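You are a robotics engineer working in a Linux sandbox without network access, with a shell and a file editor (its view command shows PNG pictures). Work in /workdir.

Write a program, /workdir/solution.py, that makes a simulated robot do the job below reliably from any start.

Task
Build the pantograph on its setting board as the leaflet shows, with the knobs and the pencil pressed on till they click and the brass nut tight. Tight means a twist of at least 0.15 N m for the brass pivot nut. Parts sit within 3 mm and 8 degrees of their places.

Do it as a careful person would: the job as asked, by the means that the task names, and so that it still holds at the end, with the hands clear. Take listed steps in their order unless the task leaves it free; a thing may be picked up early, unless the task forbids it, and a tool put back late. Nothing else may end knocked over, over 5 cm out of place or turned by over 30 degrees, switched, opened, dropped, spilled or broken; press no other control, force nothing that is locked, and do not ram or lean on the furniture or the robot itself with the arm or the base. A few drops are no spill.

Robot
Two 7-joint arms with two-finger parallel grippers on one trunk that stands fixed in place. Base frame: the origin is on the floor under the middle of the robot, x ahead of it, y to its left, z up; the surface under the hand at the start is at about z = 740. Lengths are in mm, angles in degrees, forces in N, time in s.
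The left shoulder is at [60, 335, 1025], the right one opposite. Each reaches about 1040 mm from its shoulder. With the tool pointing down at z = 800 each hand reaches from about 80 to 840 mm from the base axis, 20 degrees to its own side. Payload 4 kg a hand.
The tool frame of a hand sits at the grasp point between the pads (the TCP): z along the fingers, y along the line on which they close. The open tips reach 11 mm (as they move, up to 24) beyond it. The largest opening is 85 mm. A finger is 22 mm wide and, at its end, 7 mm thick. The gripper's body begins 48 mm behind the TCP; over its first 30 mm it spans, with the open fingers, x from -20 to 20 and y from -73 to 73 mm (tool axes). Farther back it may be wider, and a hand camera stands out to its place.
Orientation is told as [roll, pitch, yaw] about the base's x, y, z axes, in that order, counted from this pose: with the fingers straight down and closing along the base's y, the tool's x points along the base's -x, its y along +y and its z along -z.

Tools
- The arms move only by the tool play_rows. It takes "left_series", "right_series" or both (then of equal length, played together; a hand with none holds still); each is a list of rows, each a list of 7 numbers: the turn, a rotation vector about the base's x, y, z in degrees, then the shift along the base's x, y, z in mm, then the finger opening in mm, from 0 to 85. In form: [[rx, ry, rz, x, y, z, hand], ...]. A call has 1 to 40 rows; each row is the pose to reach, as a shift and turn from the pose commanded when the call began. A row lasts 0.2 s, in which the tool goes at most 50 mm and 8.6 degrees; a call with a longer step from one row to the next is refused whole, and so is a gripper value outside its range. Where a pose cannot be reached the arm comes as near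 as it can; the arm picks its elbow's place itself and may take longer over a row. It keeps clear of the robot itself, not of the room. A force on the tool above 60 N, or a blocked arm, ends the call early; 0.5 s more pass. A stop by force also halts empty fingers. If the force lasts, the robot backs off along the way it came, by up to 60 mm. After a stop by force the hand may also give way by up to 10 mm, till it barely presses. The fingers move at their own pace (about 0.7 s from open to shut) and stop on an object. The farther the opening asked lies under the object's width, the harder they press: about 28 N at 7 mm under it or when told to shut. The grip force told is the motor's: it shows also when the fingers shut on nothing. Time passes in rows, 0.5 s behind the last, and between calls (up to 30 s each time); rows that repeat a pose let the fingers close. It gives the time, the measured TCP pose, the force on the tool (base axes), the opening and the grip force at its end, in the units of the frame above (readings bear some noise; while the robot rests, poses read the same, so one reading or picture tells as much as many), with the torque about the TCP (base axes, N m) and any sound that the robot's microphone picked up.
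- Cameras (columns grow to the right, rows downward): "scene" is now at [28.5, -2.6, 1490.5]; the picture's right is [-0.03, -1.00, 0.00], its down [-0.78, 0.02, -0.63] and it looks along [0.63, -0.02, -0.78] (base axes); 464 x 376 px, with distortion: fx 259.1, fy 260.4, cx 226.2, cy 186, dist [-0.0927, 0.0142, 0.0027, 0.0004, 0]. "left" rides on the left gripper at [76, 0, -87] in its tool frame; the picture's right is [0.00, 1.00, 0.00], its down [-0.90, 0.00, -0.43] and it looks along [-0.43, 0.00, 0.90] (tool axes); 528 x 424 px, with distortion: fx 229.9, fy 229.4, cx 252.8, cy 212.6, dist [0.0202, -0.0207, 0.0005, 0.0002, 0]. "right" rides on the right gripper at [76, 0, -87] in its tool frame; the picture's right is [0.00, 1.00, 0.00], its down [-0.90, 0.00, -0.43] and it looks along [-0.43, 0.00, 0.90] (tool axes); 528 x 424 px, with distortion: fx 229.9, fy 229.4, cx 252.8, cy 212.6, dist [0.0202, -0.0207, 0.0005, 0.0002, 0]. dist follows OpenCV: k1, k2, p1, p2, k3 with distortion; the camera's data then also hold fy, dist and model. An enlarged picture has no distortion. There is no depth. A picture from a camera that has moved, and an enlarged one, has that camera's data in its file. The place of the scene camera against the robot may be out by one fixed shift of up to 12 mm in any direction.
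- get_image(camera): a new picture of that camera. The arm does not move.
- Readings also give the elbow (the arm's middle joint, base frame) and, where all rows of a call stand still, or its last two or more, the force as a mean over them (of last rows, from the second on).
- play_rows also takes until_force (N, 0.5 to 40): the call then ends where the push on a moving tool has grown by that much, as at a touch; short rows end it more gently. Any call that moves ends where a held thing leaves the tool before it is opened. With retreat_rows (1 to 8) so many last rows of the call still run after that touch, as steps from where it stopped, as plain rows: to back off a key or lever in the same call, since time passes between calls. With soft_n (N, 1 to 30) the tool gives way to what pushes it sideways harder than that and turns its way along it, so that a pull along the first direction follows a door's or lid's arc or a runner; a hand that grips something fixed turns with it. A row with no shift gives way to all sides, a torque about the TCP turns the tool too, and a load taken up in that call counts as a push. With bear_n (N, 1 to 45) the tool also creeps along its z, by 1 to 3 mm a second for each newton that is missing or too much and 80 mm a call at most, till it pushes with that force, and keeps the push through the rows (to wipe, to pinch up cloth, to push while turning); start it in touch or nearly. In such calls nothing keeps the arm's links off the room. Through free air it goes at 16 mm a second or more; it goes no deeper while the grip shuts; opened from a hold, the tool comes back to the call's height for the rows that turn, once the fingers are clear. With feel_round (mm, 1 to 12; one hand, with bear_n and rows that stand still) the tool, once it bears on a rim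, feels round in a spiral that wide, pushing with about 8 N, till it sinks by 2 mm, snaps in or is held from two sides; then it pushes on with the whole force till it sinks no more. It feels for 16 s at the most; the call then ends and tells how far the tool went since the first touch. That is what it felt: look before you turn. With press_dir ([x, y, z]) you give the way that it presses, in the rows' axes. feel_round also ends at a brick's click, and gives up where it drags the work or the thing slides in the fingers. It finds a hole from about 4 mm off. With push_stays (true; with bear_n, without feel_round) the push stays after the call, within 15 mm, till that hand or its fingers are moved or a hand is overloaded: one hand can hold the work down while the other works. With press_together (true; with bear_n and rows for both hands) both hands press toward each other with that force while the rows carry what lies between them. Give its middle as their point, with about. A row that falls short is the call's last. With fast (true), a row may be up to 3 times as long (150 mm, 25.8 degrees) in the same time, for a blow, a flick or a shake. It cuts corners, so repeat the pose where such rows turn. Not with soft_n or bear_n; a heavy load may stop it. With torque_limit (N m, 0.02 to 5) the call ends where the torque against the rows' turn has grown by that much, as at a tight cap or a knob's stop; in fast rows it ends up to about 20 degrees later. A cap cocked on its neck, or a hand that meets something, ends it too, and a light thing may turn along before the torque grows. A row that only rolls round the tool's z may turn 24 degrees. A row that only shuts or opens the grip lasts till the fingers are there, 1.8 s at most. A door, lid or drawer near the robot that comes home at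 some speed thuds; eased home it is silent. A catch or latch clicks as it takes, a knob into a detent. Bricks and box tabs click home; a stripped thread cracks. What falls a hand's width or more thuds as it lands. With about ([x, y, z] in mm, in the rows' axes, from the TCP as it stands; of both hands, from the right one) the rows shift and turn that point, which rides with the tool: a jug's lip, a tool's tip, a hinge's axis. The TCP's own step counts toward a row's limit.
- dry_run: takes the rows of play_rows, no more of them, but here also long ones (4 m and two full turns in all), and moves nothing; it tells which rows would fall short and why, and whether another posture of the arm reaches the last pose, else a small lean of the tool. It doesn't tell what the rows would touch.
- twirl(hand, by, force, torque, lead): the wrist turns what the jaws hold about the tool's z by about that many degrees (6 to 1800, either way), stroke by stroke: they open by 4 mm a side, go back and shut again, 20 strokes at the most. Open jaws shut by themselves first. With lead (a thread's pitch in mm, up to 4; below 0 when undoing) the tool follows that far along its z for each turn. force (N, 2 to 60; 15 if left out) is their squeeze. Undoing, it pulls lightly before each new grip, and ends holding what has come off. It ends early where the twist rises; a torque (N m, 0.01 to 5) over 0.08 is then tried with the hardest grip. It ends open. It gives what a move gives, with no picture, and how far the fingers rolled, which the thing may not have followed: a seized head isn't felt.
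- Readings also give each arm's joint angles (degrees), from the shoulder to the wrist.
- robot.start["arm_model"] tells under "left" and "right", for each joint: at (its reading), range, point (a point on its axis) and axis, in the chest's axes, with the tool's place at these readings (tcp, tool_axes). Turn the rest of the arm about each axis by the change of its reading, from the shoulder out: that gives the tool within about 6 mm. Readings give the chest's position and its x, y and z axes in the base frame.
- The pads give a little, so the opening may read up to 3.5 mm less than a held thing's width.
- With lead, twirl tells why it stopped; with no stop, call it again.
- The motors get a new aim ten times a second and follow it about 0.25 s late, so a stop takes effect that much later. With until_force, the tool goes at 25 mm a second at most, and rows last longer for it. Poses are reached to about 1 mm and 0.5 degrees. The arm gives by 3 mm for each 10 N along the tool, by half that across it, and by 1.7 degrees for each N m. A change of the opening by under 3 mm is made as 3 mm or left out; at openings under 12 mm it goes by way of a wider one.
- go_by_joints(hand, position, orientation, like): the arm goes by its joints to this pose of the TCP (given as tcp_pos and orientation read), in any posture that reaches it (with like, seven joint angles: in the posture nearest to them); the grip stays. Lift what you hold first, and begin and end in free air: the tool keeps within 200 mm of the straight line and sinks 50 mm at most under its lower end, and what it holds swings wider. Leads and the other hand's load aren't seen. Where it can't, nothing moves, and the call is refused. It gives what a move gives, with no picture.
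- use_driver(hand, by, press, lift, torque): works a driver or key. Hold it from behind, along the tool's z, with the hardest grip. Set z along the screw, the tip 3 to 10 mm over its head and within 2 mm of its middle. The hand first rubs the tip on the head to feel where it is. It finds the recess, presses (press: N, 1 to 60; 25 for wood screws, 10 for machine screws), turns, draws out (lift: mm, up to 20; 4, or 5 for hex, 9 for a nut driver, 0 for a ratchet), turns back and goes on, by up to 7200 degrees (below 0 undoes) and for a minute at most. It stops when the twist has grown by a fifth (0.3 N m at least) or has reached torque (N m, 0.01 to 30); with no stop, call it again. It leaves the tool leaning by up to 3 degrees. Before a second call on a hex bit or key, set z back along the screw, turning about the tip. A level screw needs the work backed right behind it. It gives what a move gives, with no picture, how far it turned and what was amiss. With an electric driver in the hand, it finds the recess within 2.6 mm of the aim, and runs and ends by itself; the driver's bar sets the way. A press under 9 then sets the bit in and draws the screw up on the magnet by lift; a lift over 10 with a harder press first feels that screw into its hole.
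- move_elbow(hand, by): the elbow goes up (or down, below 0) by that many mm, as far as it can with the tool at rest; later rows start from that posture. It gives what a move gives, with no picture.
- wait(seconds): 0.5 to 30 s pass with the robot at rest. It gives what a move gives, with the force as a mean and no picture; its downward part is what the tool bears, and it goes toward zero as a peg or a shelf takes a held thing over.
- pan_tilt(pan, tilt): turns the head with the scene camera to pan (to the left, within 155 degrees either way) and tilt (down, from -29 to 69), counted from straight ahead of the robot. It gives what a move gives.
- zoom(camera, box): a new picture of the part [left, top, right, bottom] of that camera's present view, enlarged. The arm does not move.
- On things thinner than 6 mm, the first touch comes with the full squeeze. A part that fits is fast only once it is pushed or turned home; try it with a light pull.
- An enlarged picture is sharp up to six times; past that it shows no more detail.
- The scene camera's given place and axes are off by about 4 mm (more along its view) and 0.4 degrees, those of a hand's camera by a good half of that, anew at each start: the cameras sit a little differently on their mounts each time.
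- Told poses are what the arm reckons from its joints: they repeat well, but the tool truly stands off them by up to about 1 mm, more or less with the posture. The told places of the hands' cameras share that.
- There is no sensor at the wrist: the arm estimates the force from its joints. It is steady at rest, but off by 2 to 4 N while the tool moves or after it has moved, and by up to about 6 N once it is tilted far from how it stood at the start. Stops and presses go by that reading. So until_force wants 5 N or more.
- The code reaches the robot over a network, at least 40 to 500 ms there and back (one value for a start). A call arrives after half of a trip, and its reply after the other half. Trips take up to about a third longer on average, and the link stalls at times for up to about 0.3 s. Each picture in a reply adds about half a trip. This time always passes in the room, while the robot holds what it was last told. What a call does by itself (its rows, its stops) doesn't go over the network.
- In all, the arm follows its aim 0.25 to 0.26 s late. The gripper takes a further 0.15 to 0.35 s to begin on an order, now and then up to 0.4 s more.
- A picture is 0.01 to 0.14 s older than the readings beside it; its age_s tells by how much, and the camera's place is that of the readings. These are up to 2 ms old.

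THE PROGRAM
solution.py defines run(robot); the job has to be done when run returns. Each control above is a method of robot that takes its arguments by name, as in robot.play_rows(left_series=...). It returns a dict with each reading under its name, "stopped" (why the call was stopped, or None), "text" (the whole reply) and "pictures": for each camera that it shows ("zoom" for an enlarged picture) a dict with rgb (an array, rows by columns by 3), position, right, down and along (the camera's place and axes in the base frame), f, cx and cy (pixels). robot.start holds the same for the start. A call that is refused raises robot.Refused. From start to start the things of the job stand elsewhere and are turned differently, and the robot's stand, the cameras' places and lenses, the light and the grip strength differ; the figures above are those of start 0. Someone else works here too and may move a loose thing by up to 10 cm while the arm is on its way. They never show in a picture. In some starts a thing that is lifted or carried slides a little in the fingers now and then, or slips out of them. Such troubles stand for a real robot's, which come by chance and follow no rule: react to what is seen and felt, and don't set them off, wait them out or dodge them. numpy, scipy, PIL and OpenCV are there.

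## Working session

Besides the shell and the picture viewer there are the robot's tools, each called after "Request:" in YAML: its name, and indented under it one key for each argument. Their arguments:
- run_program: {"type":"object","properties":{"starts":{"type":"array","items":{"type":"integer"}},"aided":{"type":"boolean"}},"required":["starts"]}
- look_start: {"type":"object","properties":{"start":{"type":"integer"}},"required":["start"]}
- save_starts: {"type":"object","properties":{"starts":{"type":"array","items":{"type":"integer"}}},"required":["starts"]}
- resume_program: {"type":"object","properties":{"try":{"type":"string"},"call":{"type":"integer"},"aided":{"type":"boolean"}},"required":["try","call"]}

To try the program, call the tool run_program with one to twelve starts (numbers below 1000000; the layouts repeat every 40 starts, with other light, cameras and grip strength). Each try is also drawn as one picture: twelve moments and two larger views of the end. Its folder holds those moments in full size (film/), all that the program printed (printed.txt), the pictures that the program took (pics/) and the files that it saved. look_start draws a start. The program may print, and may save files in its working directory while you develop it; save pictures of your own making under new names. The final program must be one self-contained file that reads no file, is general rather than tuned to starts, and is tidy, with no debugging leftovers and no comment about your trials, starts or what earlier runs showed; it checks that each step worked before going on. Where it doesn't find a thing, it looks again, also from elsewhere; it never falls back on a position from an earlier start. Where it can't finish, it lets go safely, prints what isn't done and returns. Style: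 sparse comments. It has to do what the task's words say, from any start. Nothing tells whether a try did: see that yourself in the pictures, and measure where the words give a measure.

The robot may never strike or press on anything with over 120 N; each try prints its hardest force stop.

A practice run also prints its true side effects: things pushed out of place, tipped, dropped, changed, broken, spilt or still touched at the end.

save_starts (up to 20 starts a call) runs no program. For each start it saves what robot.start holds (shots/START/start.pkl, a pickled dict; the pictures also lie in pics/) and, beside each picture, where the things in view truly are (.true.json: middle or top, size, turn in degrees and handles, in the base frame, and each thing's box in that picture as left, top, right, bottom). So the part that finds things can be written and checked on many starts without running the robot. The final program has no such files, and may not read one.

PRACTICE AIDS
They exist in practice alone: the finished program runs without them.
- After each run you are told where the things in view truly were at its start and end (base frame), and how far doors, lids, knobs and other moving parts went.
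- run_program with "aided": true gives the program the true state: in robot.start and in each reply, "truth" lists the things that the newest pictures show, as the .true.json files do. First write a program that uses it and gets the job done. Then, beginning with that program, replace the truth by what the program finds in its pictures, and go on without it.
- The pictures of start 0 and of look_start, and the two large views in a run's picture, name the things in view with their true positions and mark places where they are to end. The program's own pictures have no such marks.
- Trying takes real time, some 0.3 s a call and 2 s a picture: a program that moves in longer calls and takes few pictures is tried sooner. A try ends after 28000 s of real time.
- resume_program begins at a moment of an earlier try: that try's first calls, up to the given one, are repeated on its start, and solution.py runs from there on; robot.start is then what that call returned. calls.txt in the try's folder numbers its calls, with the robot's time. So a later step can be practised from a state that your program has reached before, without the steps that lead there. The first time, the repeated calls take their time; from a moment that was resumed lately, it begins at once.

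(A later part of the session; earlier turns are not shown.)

```bash
cd /workdir && ls && wc -l src/*.py && cat src/65_find.py
```

```text
__pycache__
exp
pics
runs
shots
solution.py
src
start0
tools
view
   11 src/05_dev.py
   87 src/10_geom.py
  110 src/20_shapes.py
  170 src/30_vision.py
  309 src/40_arm.py
   76 src/50_board.py
  134 src/55_world.py
  146 src/60_cell.py
  196 src/65_find.py
  135 src/70_plan.py
  240 src/80_handle.py
  182 src/90_main.py
 1796 total


LEVEL = np.eye(6)[:, [0, 1]]
LEVEL_AND_YAW = np.eye(6)[:, [0, 1, 5]]
# Colour tests, as weights on the logarithms of red, green and blue against the tray's grey, and an offset.
WOOD, YELLOW, SHADE = [(2.2, 0, -2.2, 0)], [(0, 2.5, -2.5, -1.2)], [(-1.6, 0, 0, 1.3)]
TINTS = {GLIDE: [(0, 0, 3, -0.4), (-4, 0, 4, 1.5)], TRACER: [(2, -2, 0, -1.3)], KNOB: [(-2, 0, 0, -0.6)],
         NUT: YELLOW, PENCIL: YELLOW, SHORT_BAR: [(3, -3, 0, -0.9)], LONG_BAR: WOOD, PENCIL_BAR: WOOD}
LABELS = [((-108, 112), (-92, 168)), ((-106, -29), (-94, 29)), ((-107, -168), (-93, -112)), ((98, 62), (109, 166))]


def table_in(bright, tray):
    """The hull of the bright cells that join the tray, which leaves out the dark floor."""
    patches = cv2.connectedComponents(cv2.morphologyEx((bright | tray).astype(np.uint8), cv2.MORPH_OPEN, np.ones((5, 5))))[1]
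    joined = np.isin(patches, patches[tray]) & (patches > 0)
    hull = cv2.convexHull(cv2.findNonZero(joined.astype(np.uint8)))
    return cv2.fillConvexPoly(np.zeros(bright.shape, np.uint8), hull, 1) > 0


class Chart:
    """Pictures from one place, laid out in the plane of the board's top, that tell where to look for parts."""

    STEP = 2.0
    XS, YS = np.arange(-300, 300, STEP), np.arange(-640, 640, STEP)

    def __init__(self, views):
        self.eye, self.layers, self.tried = views[0].eye, [], collections.defaultdict(list)
        self.grid = np.stack([*np.meshgrid(self.XS, self.YS, indexing="ij"), np.zeros((len(self.XS), len(self.YS)))], -1)
        boxes = [box_points((x0, y0, TRAY), (x1, y1, top), 2) for x0, x1, y0, y1, top in FIXED]
        labels = [box_points((*low, 0), (*high, 0), 2) for low, high in LABELS]
        self.board = (np.abs(self.grid[..., :2]) < (116, 171)).all(-1)
        self.furniture = self.cover(boxes[2:] + labels + ON_BOARD + [box_points(h - 4, h + 4, 2) for h in HOLES])
        self.furniture |= self.cover(boxes[1:2]) & ~self.board
        self.leaflet = (self.grid[..., 0] > 134) & (np.abs(self.grid[..., 1]) < 235 + 0.3 * (self.grid[..., 0] - 134))
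        tray = self.cover(boxes[:1]) & ~self.furniture & ~self.board
        for view in views:
            shown = cv2.erode(view.shows(self.grid, 1).astype(np.uint8), np.ones((7, 7))) > 0
            image = np.log(view.sample(view.smooth, view.project(self.grid)) + 20)
            if (tray & shown).sum() > 500:
                image -= np.median(image[tray & shown], 0)
                self.layers.append((image, shown & table_in(image[..., 0] * shown > 0.2, tray)))

    def cover(self, clouds):
        """The cells that these clouds of points hide."""
        mask = np.zeros(self.grid.shape[:2], np.uint8)
        for points in clouds:
            flat = self.eye + (points - self.eye) * self.eye[2] / (self.eye[2] - points[:, 2:])
            cells = np.round((flat[:, :2] - self.grid[0, 0, :2]) / self.STEP).astype(int)
            mask[tuple(np.clip(cells, 0, np.array(mask.shape) - 1).T)] = 1
        return cv2.dilate(mask, cv2.getStructuringElement(cv2.MORPH_ELLIPSE, (5, 5))) > 0

    def contrast(self, tint):
        """How well each cell passes the colour tests, where it is not part of a wide patch of that colour."""
        tests, disc = np.array(tint, np.float32).T, cv2.getStructuringElement(cv2.MORPH_ELLIPSE, (25, 25))
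        best = np.zeros(self.board.shape, np.float32)
        for image, shown in self.layers:
            passed = np.maximum((image @ tests[:3] + tests[3]).min(-1), 0)
            best = np.maximum(best, cv2.morphologyEx(passed, cv2.MORPH_TOPHAT, disc) * shown)
        return best

    def evidence(self, shape, parts):
        contrast = self.contrast(TINTS[shape])
        if shape is GLIDE:
            # On the white board only its pin and its shading show.
            contrast = np.where(self.board, self.contrast(SHADE), contrast)
        dimmed = self.furniture & (np.abs(self.grid[..., 1]) < 340) if shape in (GLIDE, TRACER) else self.furniture
        contrast = contrast * np.where(dimmed, 0.15, 1)
        known = self.cover([apply(part.pose, part.shape.skin) for part in parts] + self.tried[shape])
        return (np.minimum(contrast, 1.2) * ~known * ~self.leaflet).astype(np.float32)

    def likeliest(self, shape, parts):
        """The rough pose of what looks most like a further part of this shape, or None."""
        evidence, best = self.evidence(shape, parts), (0.2, None, 0)
        for yaw in range(0, 180, 3) if isinstance(shape, Bar) else (0,):
            if isinstance(shape, Bar):
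                mask = np.zeros((131, 131), np.float32)
                corners = cv2.boxPoints(((65, 65), (shape.extent[1], shape.extent[0]), -yaw))
                cv2.fillConvexPoly(mask, np.round(corners).astype(int), 1)
                response = cv2.filter2D(evidence, -1, mask / mask.sum(), borderType=cv2.BORDER_CONSTANT)
            else:
                response = cv2.GaussianBlur(evidence, (0, 0), 2.5)
            if response.max() > best[0]:
                best = response.max(), self.grid[np.unravel_index(response.argmax(), response.shape)], yaw
        strength, point, yaw = best
        if point is None:
            return None
        pose = level_pose(*point, yaw)
        self.tried[shape].append(apply(pose, shape.skin if isinstance(shape, Bar) else box_points([-8] * 3, [8] * 3, 2)))
        note("likely", NAMES[shape], strength, point[:2], yaw)  # DEV
        return self.settled(shape, pose)

    def settled(self, shape, pose):
        """Slides a pose along the line of sight to where the part would rest."""
        ground, sight = Ground([]), unit(self.eye - pose[:3, 3])
        if shape is PENCIL and np.linalg.norm(cross(HOLDER_AT + 16 * UP - self.eye, sight)) < 22:
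            return frame(at=HOLDER_AT + (PENCIL.half - 53) * UP)
        lift = 3 * (shape in (GLIDE, TRACER)) * UP
        foot = shape.skin[shape.skin[:, 2] == -4] + 2 * UP if isinstance(shape, Bar) else -8 * UP - 2 * lift
        levels = np.arange(TABLE, 70)
        free = np.array([ground.over(apply(pose, foot) + sight * z / sight[2], -3).min() >= 0 for z in levels])
        lowest, first_met = levels[free.argmax()], levels[~free].max(initial=TABLE)
        return shifted(pose, sight * min((lowest + first_met) / 2, lowest + 14) / sight[2] + lift)


def tidy_pose(shape, pose):
    """Takes a slight tilt for none, and turns a round part's x axis downhill."""
    axes, tilt = pose[:3, :3], angle(pose[:3, 2], UP)
    if isinstance(shape, Bar):
        if tilt > 135 and not shape.socket:
            return tidy_pose(shape, pose @ frame(turn((1, 0, 0), 180)))
        return level_pose(*pose[:3, 3], heading(axes[:, 0])) if tilt < 1.5 else pose
    tilt = 0 if tilt < 3.5 else 180 if tilt > 176.5 else tilt
    return level_pose(*pose[:3, 3], heading(axes[:, 2]) if tilt % 180 else 0) @ frame(turn((0, 1, 0), tilt))


def best_fit(views, ground, shape, rough):
    """The pose near a rough one that the pictures bear out best, as (match, pose)."""
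    if isinstance(shape, Bar):
        orientations = [turn(UP, yaw) @ rough[:3, :3] @ turn((0, 1, 0), pitch)
                        for yaw in np.arange(-8, 8.1) for pitch in (0, -5, 5, -11, 11)]
        shifts = box_of_shifts(16, 16, 10)
    else:
        orientations, shifts = sphere_axes(13), box_of_shifts(18, 18, 20, 1.25)
    shifts = shifts[ground.over(rough[:3, 3] + shifts, -4) > 0]
    guesses = [pose for _, pose in coarse_search(views, shape, rough[:3, 3], orientations, shifts)] if len(shifts) else []
    guesses = [pose for pose in guesses[:80] if ground.bears(shape, pose)][:12] + guesses[:12]
    views = [view.among(ground) for view in views]
    poses = [refine(views, shape, pose) for pose in [rough] + guesses]
    score, pose = max(((match(views, shape, pose) * ground.bears(shape, pose), pose) for pose in poses),
                      key=lambda fit: fit[0])
    return score, tidy_pose(shape, refine(views, shape, pose, (0.5, 0.4, 0.3, 0.3)))


def identify(views, shape, pose):
    """Tells look-alikes apart: the tracer by its colour, the pencil bar by its socket."""
    if shape in (GLIDE, TRACER):
        flange = apply(pose, shape.skin[np.hypot(*shape.skin[:, :2].T) > 10] * (0.7, 0.7, 1))
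        colour = np.median([view.sample(view.smooth, view.project(flange)) for view in views], (0, 1))
        return (TRACER if colour[0] > 2.2 * colour[1] else GLIDE), pose
    if shape is LONG_BAR:
        ends = pose @ shape.spins
        sockets = [end @ frame(at=SOCKET_AT - SOCKET.half * UP) for end in ends]
        scores = [match(views, SOCKET, refine(views, SOCKET, socket, (1.0, 0.6, 0.4, 0.3), LEVEL)) for socket in sockets]
        note("  sockets", np.array(scores))  # DEV
        if max(scores) > 0.36:
            return PENCIL_BAR, ends[np.argmax(scores)]
    return shape, pose


def examine(cell, shape, rough):
    """Looks closely at a place, and takes a part that shows there among the known ones."""
    try:
        views = cell.views_of(rough[:3, 3], shape.reach + 25)
    except Trouble as why:
        note("examine:", why)  # DEV
        return None
    model = LONG_BAR if shape is PENCIL_BAR else shape
    score, pose = best_fit(views, cell.ground(), model, rough)
    shape, pose = identify(views, model, pose)
    note("examine", NAMES[shape], rough[:3, 3], "->", pose[:3, 3], "tilt", angle(pose[:3, 2], UP), "score", score)  # DEV
    keep("examine", views, shape=NAMES[shape], rough=rough, pose=pose, score=score, parts=[(NAMES[p.shape], p.pose) for p in cell.parts])  # DEV
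    if score < 0.42 or not cell.lacks(shape):
        return None
    cell.parts.append(Part(shape, pose))
    return cell.parts[-1]


def charts(cell):
    """Ever more charts of the table: from the head first, then from the hands."""
    for _ in range(2):
        cell.park()
        views = [cell.scene_view(np.array([(x, y, TRAY) for x in (-270, 260) for y in span]))
                 for span in ((150, 580), (-220, 220), (-580, -150))]
        keep("scene", views, parts=[(NAMES[p.shape], p.pose) for p in cell.parts])  # DEV
        yield Chart(views)
    for x, y in ((-20, 0), (60, -380), (-120, -380), (-120, 380), (60, 380)):
        try:
            views = cell.views_of(vec(x, y, TRAY), 200)
        except Trouble:
            continue
        keep("sweep", views, parts=[(NAMES[p.shape], p.pose) for p in cell.parts])  # DEV
        yield from (Chart([view]) for view in views)


def survey(cell, shapes):
    """Looks for the parts of these shapes that are not known, first where they were last seen."""
    while cell.hints:
        shape, rough = cell.hints.pop()
        if cell.lacks(shape):
            examine(cell, shape, rough)
    lookouts = charts(cell)
    while any(map(cell.lacks, shapes)) and (chart := next(lookouts, None)):
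        for shape in shapes:
            misses = 0
            while cell.lacks(shape) and misses < 3 and (rough := chart.likeliest(shape, cell.parts)) is not None:
                misses += examine(cell, shape, rough) is None
```

```bash
cd /workdir && cat src/80_handle.py src/90_main.py
```

```text
def outline_points(shape, pose, margin):
    points = apply(pose, shape.skin[::7])
    return np.vstack([points + step for step in around(np.zeros(3), margin)])


def glance(cell, arm, part, freedom):
    """The part's pose by one picture from where the hand is, or None if it is not near its known pose."""
    view = arm.shoot(outline_points(part.shape, part.pose, 8)).among(cell.ground(part))
    seen = refine([view], part.shape, part.pose, freedom=freedom)
    score = match([view], part.shape, seen)
    note("glance", (seen - part.pose)[:3, 3], turn_of(seen[:3, :3] @ part.pose[:3, :3].T), "score", score)  # DEV
    keep("hover", [view], shape=NAMES[part.shape], guess=part.pose, pose=seen, score=score)  # DEV
    return seen if score > 0.4 else None


def pick(cell, part, plan):
    """Checks that the part is still there, and takes it."""
    arm, shape = plan.arm, part.shape
    onward = carry_poses(arm, cell.ground(part), part, plan.pick, plan.place, plan.width)
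    cell.go(arm, shifted(plan.pick, HOVER * UP), opening=max(plan.opening[0], 45), then=onward)
    round_and_upright = isinstance(shape, Turned) and abs(part.tilt - 90) > 80
    seen = glance(cell, arm, part, LEVEL if round_and_upright else LEVEL_AND_YAW)
    if seen is None:
        raise Trouble(f"the {NAMES[shape]} has moved")
    tool, part.pose = seen @ inverse(part.pose) @ plan.pick, seen
    arm.move(shifted(tool, min(2 * shape.half, 30) * UP), opening=plan.opening[0])
    if arm.feel(tool, 9)["stopped"] and (arm.pose - tool)[2, 3] > 2:
        raise Trouble(f"the fingers met something at the {NAMES[shape]}")
    if np.linalg.norm((arm.pose - tool)[:3, 3]) > 1.2:
        arm.move(tool)
    arm.fingers(0)
    note("  closed", arm.width, arm.read("grip_force"), (arm.pose - tool)[:3, 3], arm.force)  # DEV
    if not plan.width - 4 < arm.width < plan.width + 2:
        raise Trouble(f"the fingers did not get the {NAMES[shape]}")
    cell.held, cell.grip = part, centred(inverse(arm.pose) @ part.pose)


def centred(grip):
    """The pose in the tool frame that the closing fingers push a part to."""
    across = unit(grip[:3, 1] * (0, 1, 0))
    along = unit(grip[:3, 2] * (1, 0, 1))
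    return frame(np.column_stack([cross(across, along), across, along]), grip[:3, 3] * (1, 0, 1))


def sight_in_hand(cell, also=()):
    """Measures how the held part sits between the fingers, by a picture that shows these points too."""
    arm, shape = cell.working, cell.held.shape
    if not cell.holding:
        raise Trouble(f"the {NAMES[shape]} has slipped out")
    guess, axes = arm.pose @ cell.grip, arm.pose[:3, :3]
    view = arm.shoot(np.vstack([outline_points(shape, guess, 10), *also]))
    turns = axes[:, 1:] if isinstance(shape, Bar) else axes[:, 1:2]
    freedom = np.block([[axes, np.zeros(turns.shape)], [np.zeros((3, 3)), turns]])

    def fit(start):
        pose = refine([view], shape, start, (1.2, 0.9, 0.6, 0.4, 0.3, 0.2, 0.2, 0.2), freedom)
        return match([view], shape, pose, 0.2), pose

    score, pose = fit(guess)
    slides = box_of_shifts(14, 0, 14) @ axes.T
    swings = [turn(axes[:, 1], a) @ guess[:3, :3] for a in np.arange(-16, 16.1) * min(5, 100 / shape.reach)]
    others = [fit(start) for _, start in coarse_search([view], shape, guess[:3, 3], swings, slides)[:8]]
    note("in hand", (pose - guess)[:3, 3] @ axes, (turn_of(pose[:3, :3] @ guess[:3, :3].T) @ axes)[1], "score", score, max(o[0] for o in others), "width", arm.width)  # DEV
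    score, pose = max([(score + 0.06, pose)] + others, key=lambda option: option[0])
    if np.linalg.norm((pose - guess)[:3, 3]) > 2: note("  SLID", (pose - guess)[:3, 3] @ axes, (turn_of(pose[:3, :3] @ guess[:3, :3].T) @ axes)[1])  # DEV
    keep("hand", [view], shape=NAMES[shape], guess=guess, pose=pose, score=score)  # DEV
    if score < 0.33:
        raise Trouble(f"the {NAMES[shape]} does not show in the hand")
    cell.grip = inverse(arm.pose) @ pose
    return view


def offset_of(view, marks):
    """How far the marks of a place show beside where they should be."""
    total, weights = np.zeros(3), 1.0
    for shape, pose in marks:
        seen = refine([view], shape, pose, (1.0, 0.7, 0.5, 0.3, 0.2, 0.2), LEVEL)
        score, shift = match([view], shape, seen, 0.2), (seen - pose)[:3, 3]
        note("  mark", shift, score)  # DEV
        if score > 0.4 and np.linalg.norm(shift) < 2.5:
            weight = (score * view.scale(pose[:3, 3])) ** 2
            total, weights = total + weight * shift, weights + weight
    return total / weights


def tool_for(cell, target, planned):
    """The tool pose, near the planned one, that brings the held part to the target, or None if it has no room."""
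    if isinstance(cell.held.shape, Bar):
        tool = min(target @ cell.held.shape.spins @ inverse(cell.grip), key=lambda t: angle(t[:3, 0], planned[:3, 0]))
    else:
        axis = planned[:3, :3] @ cell.grip[:3, 2]
        axes = turn(cross(axis, target[:3, 2]), angle(axis, target[:3, 2])) @ planned[:3, :3]
        tool = frame(axes, target[:3, 3] - axes @ cell.grip[:3, 3])
    roomy = np.isfinite(cell.ground().squeeze(shifted(tool, 2.5 * UP), [cell.working.width]))
    return tool if roomy and cell.working.predict([tool]) is not None else None


def revised(cell, plan, targets, extras):
    """The plan for a part that sits in the fingers otherwise than was planned."""
    tools = targets @ inverse(cell.grip)
    _, i, opening = best_stance([plan.arm], cell.ground(), tools, extras, plan.arm.width)
    note("  revised", tool_angles(tools[i]), targets[i][:3, 3], angle(targets[i][:3, 2], UP))  # DEV
    return plan._replace(place=tools[i], target=targets[i], opening=(plan.opening[0], opening))


def let_go(cell, opening):
    arm, part = cell.working, cell.held
    part.pose = tidy_pose(part.shape, arm.pose @ cell.grip)
    arm.play([arm.pose])
    arm.fingers(opening)
    cell.held = None
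    arm.back_off(HOVER)


def set_down(cell, plan):
    arm, part = plan.arm, cell.held
    for _ in range(3):
        cell.go(arm, shifted(plan.place, 25 * UP))
        sight_in_hand(cell)
        tool = tool_for(cell, plan.target, plan.place)
        if tool is not None:
            arm.move(shifted(tool, 8 * UP))
            arm.feel(shifted(tool, -0.3 * UP), 6, speed=2)
            note("set down", (arm.pose - tool)[:3, 3], arm.force)  # DEV
            return let_go(cell, plan.opening[1])
        plan = revised(cell, plan, *resting_places(arm, cell.ground(), part))
    raise Trouble(f"the {NAMES[part.shape]} cannot be set down")


def seat(cell, plan, step):
    """Lowers the held part into or onto its place and lets go."""
    arm, shape = plan.arm, step.shape
    marks = [outline_points(mark, pose, 4) for mark, pose in step.marks]
    home = step.rest + min(0.3 * (step.travel - step.rest), 2.5)
    for attempt in range(5):
        aside = -16 * unit(plan.place[:3, 0] * (1, 1, 0)) * bool(step.marks)
        cell.go(arm, shifted(plan.place, (step.travel + 18) * UP + aside))
        offset = offset_of(sight_in_hand(cell, marks), step.marks)
        tool = tool_for(cell, shifted(plan.target, offset), plan.place)
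        if tool is None:
            plan = revised(cell, plan, step.pose @ shape.spins, 0)
            continue

        def gap():
            return (arm.pose - tool)[2, 3]

        arm.move(shifted(tool, (step.travel + 10) * UP))
        arm.move(shifted(tool, (step.travel + 4) * UP))
        arm.feel(shifted(tool, (step.rest - 3) * UP), 8, speed=3)
        note("  felt", (arm.pose - tool)[:3, 3], arm.force, turn_of(arm.pose[:3, :3] @ tool[:3, :3].T))  # DEV
        if gap() > home and cell.holding and (attempt or shape is NUT or gap() < step.travel - 4):
            arm.bear(9, feel_round=3.5)
            note("  felt round", (arm.pose - tool)[:3, 3], arm.force, turn_of(arm.pose[:3, :3] @ tool[:3, :3].T))  # DEV
        if not cell.holding:
            raise Trouble(f"the {NAMES[shape]} has slipped out")
        # What has begun to go on is not lifted again: it would take the work along.
        if shape is NUT:
            arm.twirl(360)
        if shape is NUT or gap() < step.travel - 3:
            return let_go(cell, plan.opening[1])
        arm.back_off(12)
    raise Trouble(f"the {NAMES[shape]} does not go into its place")


def press(cell, part, clicks):
    """Presses a part home with the shut fingertips, and tells whether more than so many clicks have been heard."""
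    top, tip = part.pose @ frame(at=part.shape.half * UP), tip_of(0)
    leans = np.array([-30, -20, -10, 0, 10, 20, 30])
    tools = [spin @ frame(axes, -axes @ (-np.clip(lean, -9, 9), 0, tip)) for lean in leans
             for axes in [tool_axes(0, lean)] for spin in part.shape.spins]
    tools = top @ np.array(tools)
    extras = np.repeat(np.abs(leans) / 15, len(part.shape.spins))
    arms = sorted(cell.arms, key=lambda arm: arm is not cell.working)
    try:
        arm, i, _ = best_stance(arms[:1], cell.ground(part), tools, extras, 0)
    except Trouble:
        arm, i, _ = best_stance(arms[1:], cell.ground(part), tools, extras, 0)
    cell.go(arm, shifted(tools[i], 25 * UP), then=[tools[i]])
    arm.fingers(0)
    arm.move(shifted(tools[i], 9 * UP))
    arm.feel(shifted(tools[i], -4 * UP), 6, speed=3)
    for force in (15, 20, 26, 33):
        arm.bear(force)
        height = (arm.pose - tools[i])[2, 3]
        note("  pressed", force, tool_angles(tools[i]), (arm.pose - tools[i])[:3, 3], arm.force)  # DEV
        if cell.link.clicks > clicks or height < -5:
            break
    arm.back_off(HOVER + force / 2)
    if abs(height) > 4:
        raise Trouble(f"the {NAMES[part.shape]} is not at the right height")
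    return cell.link.clicks > clicks


def tighten(cell, part):
    """Screws the nut down, and tells whether it holds the twist."""
    width = 2 * NUT.grips[0][1]
    tools = part.pose @ NUT.spins @ frame(TOOL_DOWN, (tip_of(width) - 2) * UP)
    arm, i, opening = best_stance(cell.arms, cell.ground(part), tools, 0, width)
    cell.go(arm, shifted(tools[i], 25 * UP), opening=opening, then=[tools[i]])
    if arm.feel(tools[i], 9)["stopped"] and (arm.pose - tools[i])[2, 3] > 2:
        raise Trouble("the fingers met something at the brass nut")
    tight = any(arm.twirl(1080)["stopped"] for _ in range(4)) and arm.twirl(60)["stopped"]
    arm.fingers(opening)
    arm.back_off(HOVER)
    return "torque" in str(tight)


def recover(cell, plan):
    """Leaves the hand empty and clear after a failed move; a part that is still held is set down."""
    arm = cell.working
    if cell.held:
        arm.stay(3)
        note("  recover", arm.pose[:3, 3], arm.width)  # DEV
        cell.held.pose = arm.pose @ cell.grip
    if cell.holding:
        try:
            arm.back_off(20)
            set_down(cell, revised(cell, plan, *resting_places(arm, cell.ground(), cell.held)))
        except Trouble as why:
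            note("recover:", why)  # DEV
            put_back(cell, plan)
    elif cell.held:
        fall = cell.ground().over(cell.held.at) - 10
        cell.held.pose = shifted(cell.held.pose, -fall * UP)
    cell.held = None
    arm.fingers(max(arm.width, *plan.opening))
    arm.back_off(50)


def put_back(cell, plan):
    """Lowers what is held where it was taken, or failing that where the hand is."""
    arm = cell.working
    try:
        cell.go(arm, shifted(plan.pick, 30 * UP))
        arm.feel(plan.pick, 6, speed=2)
    except Trouble:
        arm.feel(shifted(arm.pose, (TABLE - arm.pose[2, 3]) * UP), 6)
    cell.held.pose = arm.pose @ cell.grip


# A part begins to engage `travel` mm above its pose, and stops `rest` mm above it until it is made fast.
Step = collections.namedtuple("Step", "name shape pose travel rest slant marks")
HOLE = Turned([(HOLE_RADIUS, 0), (HOLE_RADIUS, 0.01)])


def standing(shape, at, bottom):
    return frame(at=at + (bottom + shape.half) * UP)


def spanning(start, end, bottom):
    return level_pose(*((start + end) / 2 + (bottom + 4) * UP), heading(end - start))


def pin(at, bottom, top):
    """What shows of a pin or screw, as (shape, pose)."""
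    shape = Turned([(3, 0), (3, top - bottom - 1.5), (1.7, top - bottom)])
    return shape, standing(shape, at, bottom)


def leaflet_steps():
    joints = (("apex", APEX_AT), ("left", LEFT_AT), ("right", RIGHT_AT), ("tracer", TRACER_AT))
    steps = []
    for name, at in joints:
        shape = TRACER if name == "tracer" else GLIDE
        steps.append(Step(f"the {NAMES[shape]} in the {name} hole", shape, standing(shape, at, -13), 13, 0, 45,
                          [(HOLE, frame(at=at))]))
    for name, shape, start, end, bottom in (("the plain long bar", LONG_BAR, PIVOT_AT, APEX_AT, 12),
                                            ("the lower short bar", SHORT_BAR, TRACER_AT, RIGHT_AT, 12),
                                            ("the upper short bar", SHORT_BAR, TRACER_AT, LEFT_AT, 20),
                                            ("the pencil bar", PENCIL_BAR, PENCIL_AT, APEX_AT, 20)):
        steps.append(Step(name, shape, spanning(start, end, bottom), PIN_TOP - bottom, 0, 30, []))
    for name, at in joints:
        steps.append(Step(f"the knob on the {name} pin", KNOB, standing(KNOB, at, 28), PIN_TOP - 28, 1.2, 30,
                          [pin(at, 28, PIN_TOP)]))
    steps.append(Step("the brass nut", NUT, standing(NUT, PIVOT_AT, 20), 8, 5.3, 0, [pin(PIVOT_AT, 20, 28)]))
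    steps.append(Step("the pencil", PENCIL, standing(PENCIL, PENCIL_AT, -13), 53, 1.2, 45,
                      [(SOCKET, standing(SOCKET, PENCIL_AT, 28))]))
    return steps


def sits_at(step, pose):
    off = (pose - step.pose)[:3, 3]
    turned = min(angle(spun[:3, 0], step.pose[:3, 0]) for spun in pose @ step.shape.spins)
    return (np.linalg.norm(off[:2]) < 3.5 and -4 < off[2] < step.rest + 3.5 and angle(pose[:3, 2], UP) < 9
            and (isinstance(step.shape, Turned) or turned < 4))


def part_at(cell, step):
    """The part that sits in a step's place, or None."""
    for part in cell.parts:
        if part.shape is step.shape and part.step is None and sits_at(step, part.pose):
            rise = np.clip((part.pose - step.pose)[2, 3], 0, step.rest) * (step.shape is NUT)
            part.step, part.pose = step, shifted(step.pose, rise * UP)
        if part.step is step:
            return part
    return None


def choose(cell, step, doubt):
    """The next move toward a step, as (part, plan, whether it mounts the part)."""
    loose = [part for part in cell.parts if part.step is None]
    wanted = sorted((part for part in loose if part.shape is step.shape), key=lambda p: p.tilt - 200 * p.moves)
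    if not wanted:
        raise Trouble(f"no {NAMES[step.shape]} was found")
    seats = step.pose @ step.shape.spins
    plans = [(part, best_plan(cell.arms, cell.ground(part), part, seats, np.zeros(len(seats)), step.slant, doubt))
             for part in wanted]
    direct = min(((part, plan) for part, plan in plans if plan), default=None,
                 key=lambda option: option[1].price - 20 * option[0].moves)
    if direct and direct[1].price - 20 * direct[0].moves < 17 + doubt:
        return *direct, True
    beside = [part for part in loose if part not in wanted and not part.moves
              and any(np.linalg.norm(apply(part.pose, part.shape.skin) - p.at, axis=1).min() < 55 for p in wanted)]
    for part in wanted + ([] if direct else beside):
        goal = step.pose[:3, 3] if part.shape is NUT else part.at
        fitter, ground = min(cell.arms, key=lambda arm: np.linalg.norm(arm.shoulder - goal)), cell.ground(part)
        plan = best_plan(cell.arms, ground, part, *resting_places(fitter, ground, part), doubt=doubt)
        if plan:
            return part, plan, False
    if direct:
        return *direct, True
    for part in wanted:
        cell.forget(part)
    raise Trouble(f"the {NAMES[step.shape]} cannot be taken")


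def advance(cell, step, doubt):
    """Makes one move toward a step: mounts its part, or sets a part down where or as it is easier to take."""
    part, plan, mounts = choose(cell, step, doubt)
    note("==", step.name, "mount" if mounts else "move", plan.arm.name, "price", plan.price, "part", part.at, part.tilt, "pick", tool_angles(plan.pick), "place", tool_angles(plan.place), "to", plan.target[:3, 3], angle(plan.target[:3, 2], UP), "w", plan.width, np.array(plan.opening), (inverse(part.pose) @ plan.pick)[:3, 3])  # DEV
    try:
        pick(cell, part, plan)
        if mounts:
            seat(cell, plan, step)
            seen = glance(cell, plan.arm, part, np.eye(6))
            if seen is not None and sits_at(step, seen) and sits_at(step, part.pose):
                return
        else:
            set_down(cell, plan)
    except Trouble as why:
        note("FAILED", why)  # DEV
        if cell.working is plan.arm:
            recover(cell, plan)
        cell.forget(part)
        raise
    cell.parts.remove(part)
    again = examine(cell, part.shape, part.pose)
    if again:
        again.moves = part.moves + (not mounts)


def fasten(cell, part, clicks):
    """Presses or screws a part home if it needs that."""
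    try:
        if part.shape is NUT:
            tight, part.pose = tighten(cell, part), part.step.pose
            if not tight or glance(cell, cell.working, part, LEVEL) is None:
                raise Trouble("the brass nut is not tight on the bar")
        if part.shape in (KNOB, PENCIL) and not any(press(cell, part, clicks) for _ in range(2)):
            print(f"No click was heard from {part.step.name}, though it was pressed down twice.")
    except Trouble:
        cell.working.back_off(50)
        cell.forget(part)
        raise
    part.fast = True


def carry_out(cell, step):
    clicks, troubles = cell.link.clicks, 0
    for _ in range(16):
        try:
            survey(cell, [step.shape])
            part = part_at(cell, step)
            if part:
                return fasten(cell, part, clicks)
            advance(cell, step, troubles)
        except Trouble as why:
            note("TROUBLE", why)  # DEV
            troubles += 1
            if troubles == 7:
                raise
    raise Trouble(f"the {NAMES[step.shape]} does not stay in its place")


def inspect(cell):
    """Looks over the work, and doubts the uppermost parts that do not show in their places."""
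    views = cell.views_of(vec(-5, 0, 20), 170)
    for part in [part for part in cell.parts if part.fast and part.shape in (KNOB, NUT, PENCIL)]:
        among = [view.among(cell.ground(part)) for view in views]
        seen = refine(among, part.shape, part.pose, freedom=LEVEL)
        note("inspect", part.step.name, (seen - part.pose)[:3, 3], match(among, part.shape, seen, 0.5))  # DEV
        if match(among, part.shape, seen, 0.5) < 0.35 or not sits_at(part.step, seen):
            cell.parts.remove(part)
            again = examine(cell, part.shape, part.pose)
            if again and part_at(cell, part.step) is again:
                again.fast = True


def run(robot):
    cell, steps = Cell(robot), leaflet_steps()

    def undone():
        return [step for step in steps if not any(part.step is step and part.fast for part in cell.parts)]

    try:
        cell.calibrate()
        survey(cell, list(NAMES))
        for _ in range(3):
            if undone():
                for step in undone():
                    carry_out(cell, step)
                inspect(cell)
    except Trouble as why:
        print(f"Stopped: {why}.")
    try:
        cell.park()
    except Trouble as why:
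        print(f"The arm could not be parked: {why}.")
    if undone():
        print("Not done:", "; ".join(step.name for step in undone()) + ".")
```

```bash
cd /workdir && cat src/05_dev.py src/10_geom.py src/20_shapes.py src/30_vision.py
```

```text
import pickle as _pickle  # DEV
import numpy as _np  # DEV
_np.set_printoptions(precision=2, suppress=True, linewidth=220)  # DEV
_LOG = {"link": None}  # DEV
def note(*a):  # DEV
    t = _LOG["link"].state["time"] if _LOG["link"] else 0  # DEV
    a = [round(float(x), 2) if isinstance(x, (float, _np.floating)) else x for x in a]  # DEV
    with open("log.txt", "a") as f: print(f"{t:6.1f} #{_LOG.get('n', 0)}", *a, file=f)  # DEV
def keep(tag, views, **more):  # DEV
    d = [dict(rgb=v.rgb, focal=v.focal, centre=v.centre, eye=v.eye, axes=v.axes, told=v.told, tool=getattr(v, "tool", None), opening=getattr(v, "opening", None)) for v in views]  # DEV
    with open("data.pkl", "ab") as f: _pickle.dump(dict(tag=tag, views=d, time=_LOG["link"].state["time"], **more), f)  # DEV
import collections
import copy
import functools
import itertools

import cv2
import numpy as np
from scipy.optimize import least_squares
from scipy.spatial.transform import Rotation

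UP = np.array([0.0, 0.0, 1.0])


def vec(*values):
    return np.array(values, float)


def unit(v):
    return v / np.maximum(np.linalg.norm(v, axis=-1, keepdims=True), 1e-12)


def cross(a, b):
    return a[..., [1, 2, 0]] * b[..., [2, 0, 1]] - a[..., [2, 0, 1]] * b[..., [1, 2, 0]]


def turn(axis, degrees):
    return cv2.Rodrigues(unit(np.asarray(axis, float)) * np.radians(degrees))[0]


def turn_of(matrix):
    return Rotation.from_matrix(matrix).as_rotvec(degrees=True)


def angle(a, b):
    return np.degrees(np.arccos(np.clip((unit(a) * unit(b)).sum(-1), -1, 1)))


def heading(v):
    return np.degrees(np.arctan2(v[..., 1], v[..., 0]))


def wrap(degrees):
    return (degrees + 180) % 360 - 180


def excess(value, limit):
    return np.maximum(value - limit, 0)


def frame(axes=None, at=(0, 0, 0)):
    pose = np.eye(4)
    if axes is not None:
        pose[:3, :3] = axes
    pose[:3, 3] = at
    return pose


def shifted(pose, by):
    return frame(at=by) @ pose


def apply(pose, points):
    return np.asarray(points, float) @ pose[:3, :3].T + pose[:3, 3]


def inverse(pose):
    return frame(pose[:3, :3].T, -pose[:3, :3].T @ pose[:3, 3])


def level_pose(x, y, z, yaw):
    return frame(turn(UP, yaw), (x, y, z))


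def axes_along(z):
    x = unit(cross(vec(0, 1, 0) if abs(z[1]) < 0.9 else vec(1, 0, 0), z))
    return np.column_stack([x, cross(z, x), z])


def circle(count):
    t = (np.arange(count) + 0.5) * 2 * np.pi / count
    return np.column_stack([np.cos(t), np.sin(t), 0 * t])


def ring(centre, radius, spacing=1.2):
    """Points and tangents of a level circle."""
    c = circle(max(10, int(2 * np.pi * radius / spacing)))
    return np.asarray(centre, float) + radius * c, cross(UP, c)


class Turned:
    """A solid of revolution about z, with its origin at the middle of its height."""

    def __init__(self, profile, bores=(), grips=()):
        r, z = np.array(profile, float).T
        self.half = z[-1] / 2
        self.r, self.z = r, z - self.half
        self.steps = self.z + 1e-4 * np.arange(len(z))
        self.radius = r.max()
        self.reach = np.hypot(self.r, self.z).max()
        self.bores = [(radius, height - self.half) for radius, height in bores]
        self.spins = np.array([level_pose(0, 0, 0, yaw) for yaw in range(0, 360, 15)])
        self.slants, self.offsets = range(0, 181, 15), (0, -4, 4, -8, 8)
        self.grips = [((np.arange(low, high, 0.5) + 0.25 - self.half)[:, None] * UP, radius, 0.0)
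                      for low, high, radius in grips]
        circles = [c for c in zip(self.r, self.z) if c[0] > 1] + self.bores
        rings = [ring((0, 0, height), radius) for radius, height in circles]
        self.ring_points, self.ring_tangents = map(np.vstack, zip(*rings))
        flanks = []
        for r0, z0, r1, z1 in zip(self.r, self.z, self.r[1:], self.z[1:]):
            count = int(np.ceil((z1 - z0) / 1.2))
            for t in (np.arange(count) + 0.5) / max(count, 1):
                flanks.append((r0 + t * (r1 - r0), z0 + t * (z1 - z0), (r1 - r0) / (z1 - z0)))
        self.flanks = np.array(flanks).T
        self.skin = np.vstack([ring((0, 0, h), radius, 2.0)[0] for radius, h, _ in flanks] + [self.ring_points])

    def contains(self, points, margin=0.0):
        radius = np.interp(points[..., 2], self.steps, self.r, left=-9, right=-9)
        return np.hypot(points[..., 0], points[..., 1]) < radius + margin

    def outline(self, eye):
        """Points and tangents of all edges that may show from the eye."""
        r, z, slope = self.flanks
        cosine = (r + slope * (eye[2] - z)) / max(np.hypot(*eye[:2]), 1e-6)
        r, z, slope, cosine = (a[np.abs(cosine) < 1] for a in (r, z, slope, cosine))
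        points, tangents = [self.ring_points], [self.ring_tangents]
        for side in (-1, 1):
            t = np.arctan2(eye[1], eye[0]) + side * np.arccos(cosine)
            points.append(np.column_stack([r * np.cos(t), r * np.sin(t), z]))
            tangents.append(np.column_stack([slope * np.cos(t), slope * np.sin(t), 1 + 0 * t]))
        return np.vstack(points), np.vstack(tangents)


class Bar:
    """A flat bar along x, with its origin in the middle; the pencil's socket stands on its -x end."""

    def __init__(self, length, holes, socket=False):
        self.extent = vec(length / 2, 10, 4)
        self.half, self.reach, self.socket = 4.0, length / 2 + 1, socket
        self.spins = np.array([level_pose(0, 0, 0, yaw) for yaw in ((0,) if socket else (0, 180))])
        self.slants, self.offsets = range(-30, 31, 10), (0,)
        flank = np.array([(x, 0, z) for x in (-9, -3, 3, 9) for z in np.linspace(-3.4, 3.4, 6)])
        self.grips = [(flank + (x, 0, 0), 10, abs(x) / 25) for x in (0, -18, 18, -32, 32, -50, 50)]
        edges = [ring((x, 0, z), 3.5, 0.7) for x in holes for z in (-4, 4)]
        for z, side in itertools.product((-4, 4), (-1, 1)):
            for first, along, count in ((vec(0, 10 * side, z), 0, length // 4), (vec(side * length / 2, 0, z), 1, 14)):
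                way = np.eye(3)[along]
                points = first + np.linspace(-0.95, 0.95, count)[:, None] * way * self.extent
                edges.append((points, np.tile(way, (count, 1))))
        self.skin = box_points(-self.extent, self.extent, 2.0)
        if socket:
            edges += [ring(SOCKET_AT + z * UP, radius) for radius, z in ((3.9, 0), (9, 0), (9, -12))]
            self.skin = np.vstack([self.skin, ring(SOCKET_AT, 9)[0], ring(SOCKET_AT, 6)[0]])
        self.points, self.tangents = map(np.vstack, zip(*edges))

    def contains(self, points, margin=0.0):
        inside = (np.abs(points) < self.extent + margin).all(-1)
        if self.socket:
            off = points - SOCKET_AT
            inside |= (np.hypot(off[..., 0], off[..., 1]) < 9 + margin) & (np.abs(off[..., 2] + 6) < 6 + margin)
        return inside

    def outline(self, eye):
        return self.points, self.tangents


def box_points(low, high, spacing):
    """Points on the faces of a box."""
    ranges = [np.linspace(a, b, int(np.ceil((b - a) / spacing)) + 1) for a, b in zip(low, high)]
    points = np.stack(np.meshgrid(*ranges), -1).reshape(-1, 3)
    return points[((points == low) | (points == high)).any(1)]


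def visible_edges(shape, pose, eye):
    local = apply(inverse(pose), eye)
    points, tangents = shape.outline(local)
    along = points[:, None] + unit(local - points)[:, None] * SIGHT_STEPS[:, None]
    free = ~shape.contains(along, -0.05).any(1)
    return apply(pose, points[free]), tangents[free] @ pose[:3, :3].T


SIGHT_STEPS = np.geomspace(0.4, 45, 14)
SOCKET_AT = vec(-110, 0, 16)
STEM = [(6, 13), (11, 13), (11, 25), (3, 25), (3, 46.7), (1.6, 48.2)]
STEM_GRIPS = [(13, 25, 11), (28, 46.5, 3)]
GLIDE = Turned([(4, 0), (6, 2)] + STEM, grips=STEM_GRIPS)
TRACER = Turned([(0.5, 0), (6, 7)] + STEM, grips=STEM_GRIPS)
KNOB = Turned([(8.95, 0), (8.95, 12), (7, 14)], bores=[(3.15, 0)], grips=[(0, 12, 9)])
NUT = Turned([(7, 0), (7, 4), (13.8, 4), (13.8, 14)], bores=[(3.25, 0), (3.25, 14)], grips=[(4, 14, 14)])
PENCIL = Turned([(0.5, 0), (3.5, 10), (3.5, 53), (7, 53), (7, 67), (3.7, 67), (3.7, 93.4)], grips=[(53, 67, 7)])
SOCKET = Turned([(9, 0), (9, 12)], bores=[(3.9, 12)])
POST = Turned([(16, 0), (11, 12), (3, 12), (3, 26.5), (1.8, 28)])
LONG_BAR = Bar(246, (-110, 0, 110))
PENCIL_BAR = Bar(246, (0, 110), socket=True)
SHORT_BAR = Bar(136, (-55, 55))
NAMES = {GLIDE: "white glide", TRACER: "red tracer", SHORT_BAR: "short bar", LONG_BAR: "plain long bar",
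         PENCIL_BAR: "pencil bar", KNOB: "knob", NUT: "brass nut", PENCIL: "pencil"}
KIT = dict.fromkeys(NAMES, 1) | {GLIDE: 3, SHORT_BAR: 2, KNOB: 4}


class View:
    """An undistorted picture with the place of its camera."""

    BINS = 12

    def __init__(self, rgb, focal, centre, hidden):
        self.rgb, self.focal, self.centre, self.hidden = rgb, focal, centre, hidden
        self.told = self.eye = self.axes = None
        self.size = vec(rgb.shape[1], rgb.shape[0])
        self.smooth = cv2.GaussianBlur(rgb.astype(np.float32), (0, 0), 1.3)
        level = np.sqrt(cv2.GaussianBlur(self.smooth, (0, 0), 2.0) + 6)
        gx = cv2.Sobel(self.smooth, cv2.CV_32F, 1, 0, scale=1 / 8) / level
        gy = cv2.Sobel(self.smooth, cv2.CV_32F, 0, 1, scale=1 / 8) / level
        self.tensor = np.dstack([(gx * gx).sum(2), (gx * gy).sum(2), (gy * gy).sum(2)])
        self.noise = 5 * float(np.percentile(self.tensor[..., 0] + self.tensor[..., 2], 40)) + 2e-3

    def place(self, camera):
        self.eye, self.axes = camera[:3, 3], camera[:3, :3].T

    def among(self, ground):
        """This view, knowing that what stands on the ground hides things too."""
        view = copy.copy(self)
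        view.hidden = lambda points: ground.hides(points, self.eye) | self.hidden(points)
        return view

    def project(self, points):
        q = (points - self.eye) @ self.axes.T
        return self.centre + self.focal * q[..., :2] / np.maximum(q[..., 2:], 1.0)

    def ray(self, pixels):
        flat = (np.asarray(pixels, float) - self.centre) / self.focal
        return np.concatenate([flat, np.ones_like(flat[..., :1])], -1) @ self.axes

    def on_level(self, pixels, z):
        rays = self.ray(pixels)
        return self.eye + rays * (z - self.eye[2]) / rays[..., 2:]

    def scale(self, point):
        """Pixels to the millimetre at a point."""
        return self.focal / max((point - self.eye) @ self.axes[2], 1.0)

    def shows(self, points, border=4):
        pixels = self.project(points)
        return ((pixels > border) & (pixels < self.size - 1 - border)).all(-1) & ~self.hidden(points)

    @staticmethod
    def sample(image, pixels):
        p = np.asarray(pixels, np.float32)
        p = p.reshape(1, -1, 2) if p.ndim == 2 else p
        out = cv2.remap(image, p[..., 0], p[..., 1], cv2.INTER_LINEAR, borderMode=cv2.BORDER_REPLICATE)
        return out[0] if np.ndim(pixels) == 2 else out

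    def normals(self, points, tangents):
        pixels = self.project(points)
        along = unit(self.project(points + 0.05 * tangents) - pixels)
        return pixels, np.column_stack([-along[:, 1], along[:, 0]])

    def edginess(self, tensor, nx, ny):
        across = tensor[..., 0] * nx * nx + 2 * tensor[..., 1] * nx * ny + tensor[..., 2] * ny * ny
        along = tensor[..., 0] + tensor[..., 2] - across
        return across, across / (across + 5 * along + self.noise)

    def nearest_edges(self, pixels, normals, width):
        """Offset along the normal to the likeliest edge near each pixel, and its weight in 0..1."""
        offsets = np.arange(-np.ceil(2.5 * width) - 2, np.ceil(2.5 * width) + 3)
        tensor = self.sample(self.tensor, pixels[:, None] + offsets[:, None] * normals[:, None])
        power, quality = self.edginess(tensor, normals[:, :1], normals[:, 1:])
        power = np.sqrt(np.maximum(power, 0))
        before, middle, after = power[:, :-2], power[:, 1:-1], power[:, 2:]
        fine = offsets[1:-1] + 0.5 * (after - before) / np.maximum(2 * middle - before - after, 1e-9)
        crest = (middle >= before) & (middle > after)
        weight = crest * quality[:, 1:-1] * np.exp(-0.5 * np.minimum((fine / width) ** 2, 50))
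        best = np.arange(len(pixels)), (weight * middle ** 0.3).argmax(1)
        return np.where(crest[best], fine[best], 0), weight[best]

    def direction_maps(self, cell, pad):
        """Coarse maps of edge evidence, one for each edge direction."""
        maps = []
        for t in np.arange(self.BINS) * np.pi / self.BINS:
            quality = self.edginess(self.tensor, np.cos(t), np.sin(t))[1].astype(np.float32)
            small = cv2.resize(quality, None, fx=1 / cell, fy=1 / cell, interpolation=cv2.INTER_AREA)
            small = cv2.GaussianBlur(cv2.dilate(small, np.ones((2, 2))), (0, 0), 0.9)
            small = cv2.warpAffine(small, np.float32([[1, 0, -0.5], [0, 1, -0.5]]), small.shape[::-1])
            maps.append(np.pad(small - 0.5 * cv2.GaussianBlur(small, (0, 0), 6), pad))
        return np.array(maps)


def seen_edges(view, shape, pose):
    points, tangents = visible_edges(shape, pose, view.eye)
    keep = view.shows(points)
    return points[keep], tangents[keep]


def match(views, shape, pose, width=0.3):
    """The share of a shape's edges that the pictures bear out."""
    found = total = 0.0
    for view in views:
        points, tangents = visible_edges(shape, pose, view.eye)
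        shown = view.shows(points)
        total += max(shown.sum(), 0.3 * len(points), 20)
        if shown.any():
            pixels = max(width * view.scale(pose[:3, 3]), 0.9)
            found += view.nearest_edges(*view.normals(points[shown], tangents[shown]), pixels)[1].sum()
    return found / total


def refine(views, shape, pose, widths=(1.5, 1.2, 0.9, 0.7, 0.5, 0.4, 0.3, 0.3), freedom=np.eye(6)):
    """Pulls a pose onto the edges in the pictures. The columns of freedom span the allowed (shift, turn)."""
    for width in widths:
        rows, errors = [], []
        for view in views:
            points, tangents = seen_edges(view, shape, pose)
            if not len(points):
                continue
            scale = view.scale(pose[:3, 3])
            pixels, normals = view.normals(points, tangents)
            offset, weight = view.nearest_edges(pixels, normals, max(width * scale, 0.9))
            q = (points - view.eye) @ view.axes.T
            slope = np.column_stack([normals, -(normals * q[:, :2]).sum(1) / q[:, 2]])
            slope = slope @ view.axes * view.focal / q[:, 2:]
            root = np.sqrt(weight) / max(scale, 3.0)
            rows.append(np.hstack([slope, cross(points - pose[:3, 3], slope) / 10]) * root[:, None])
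            errors.append(offset * root)
        if not rows:
            break
        design = np.vstack(rows) @ freedom
        normal = design.T @ design + 0.05 * np.eye(design.shape[1])
        step = freedom @ np.linalg.solve(normal, design.T @ np.concatenate(errors))
        pose = frame(cv2.Rodrigues(step[3:] / 10)[0] @ pose[:3, :3], pose[:3, 3] + step[:3])
    return pose


def sphere_axes(step):
    """Frames whose z axes cover all directions."""
    for tilt in np.linspace(0, 180, 2 * int(round(90 / step)) + 1):
        count = max(1, int(round(360 * np.sin(np.radians(tilt)) / step)))
        for towards in circle(count):
            yield axes_along(towards * np.sin(np.radians(tilt)) + UP * np.cos(np.radians(tilt)))


def coarse_search(views, shape, centre, orientations, shifts):
    """For each orientation the best of the shifts from the centre, as (score, pose), best first."""
    prepared = []
    for view in views:
        cell = max(0.8 * view.scale(centre), 1.0)
        moves = np.round((view.project(centre + shifts) - view.project(centre)) / cell).astype(int)
        span = np.abs(moves).max()
        windows = np.lib.stride_tricks.sliding_window_view(
            view.direction_maps(cell, span + 1), (2 * span + 1,) * 2, axis=(1, 2))
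        prepared.append((view, cell, moves + span, windows))
    results = []
    for axes in orientations:
        total, count = np.zeros(len(shifts), np.float32), 0
        for view, cell, moves, windows in prepared:
            points, tangents = seen_edges(view, shape, frame(axes, centre))
            stride = max(1, len(points) // 70)
            pixels, normals = view.normals(points[::stride], tangents[::stride])
            bins = np.round(np.arctan2(normals[:, 1], normals[:, 0]) / np.pi * View.BINS).astype(int)
            column, row = ((pixels + 0.5) / cell).astype(int).T + 1
            total += stride * windows[bins % View.BINS, row, column].sum(0)[moves[:, 1], moves[:, 0]]
            count += stride * len(pixels)
        results.append((total.max() / max(count, 40), frame(axes, centre + shifts[total.argmax()])))
    return sorted(results, key=lambda r: -r[0])


def box_of_shifts(x, y, z, step=1.0):
    ranges = (np.arange(-extent, extent + step / 2, step) for extent in (x, y, z))
    return np.stack(np.meshgrid(*ranges), -1).reshape(-1, 3)
```

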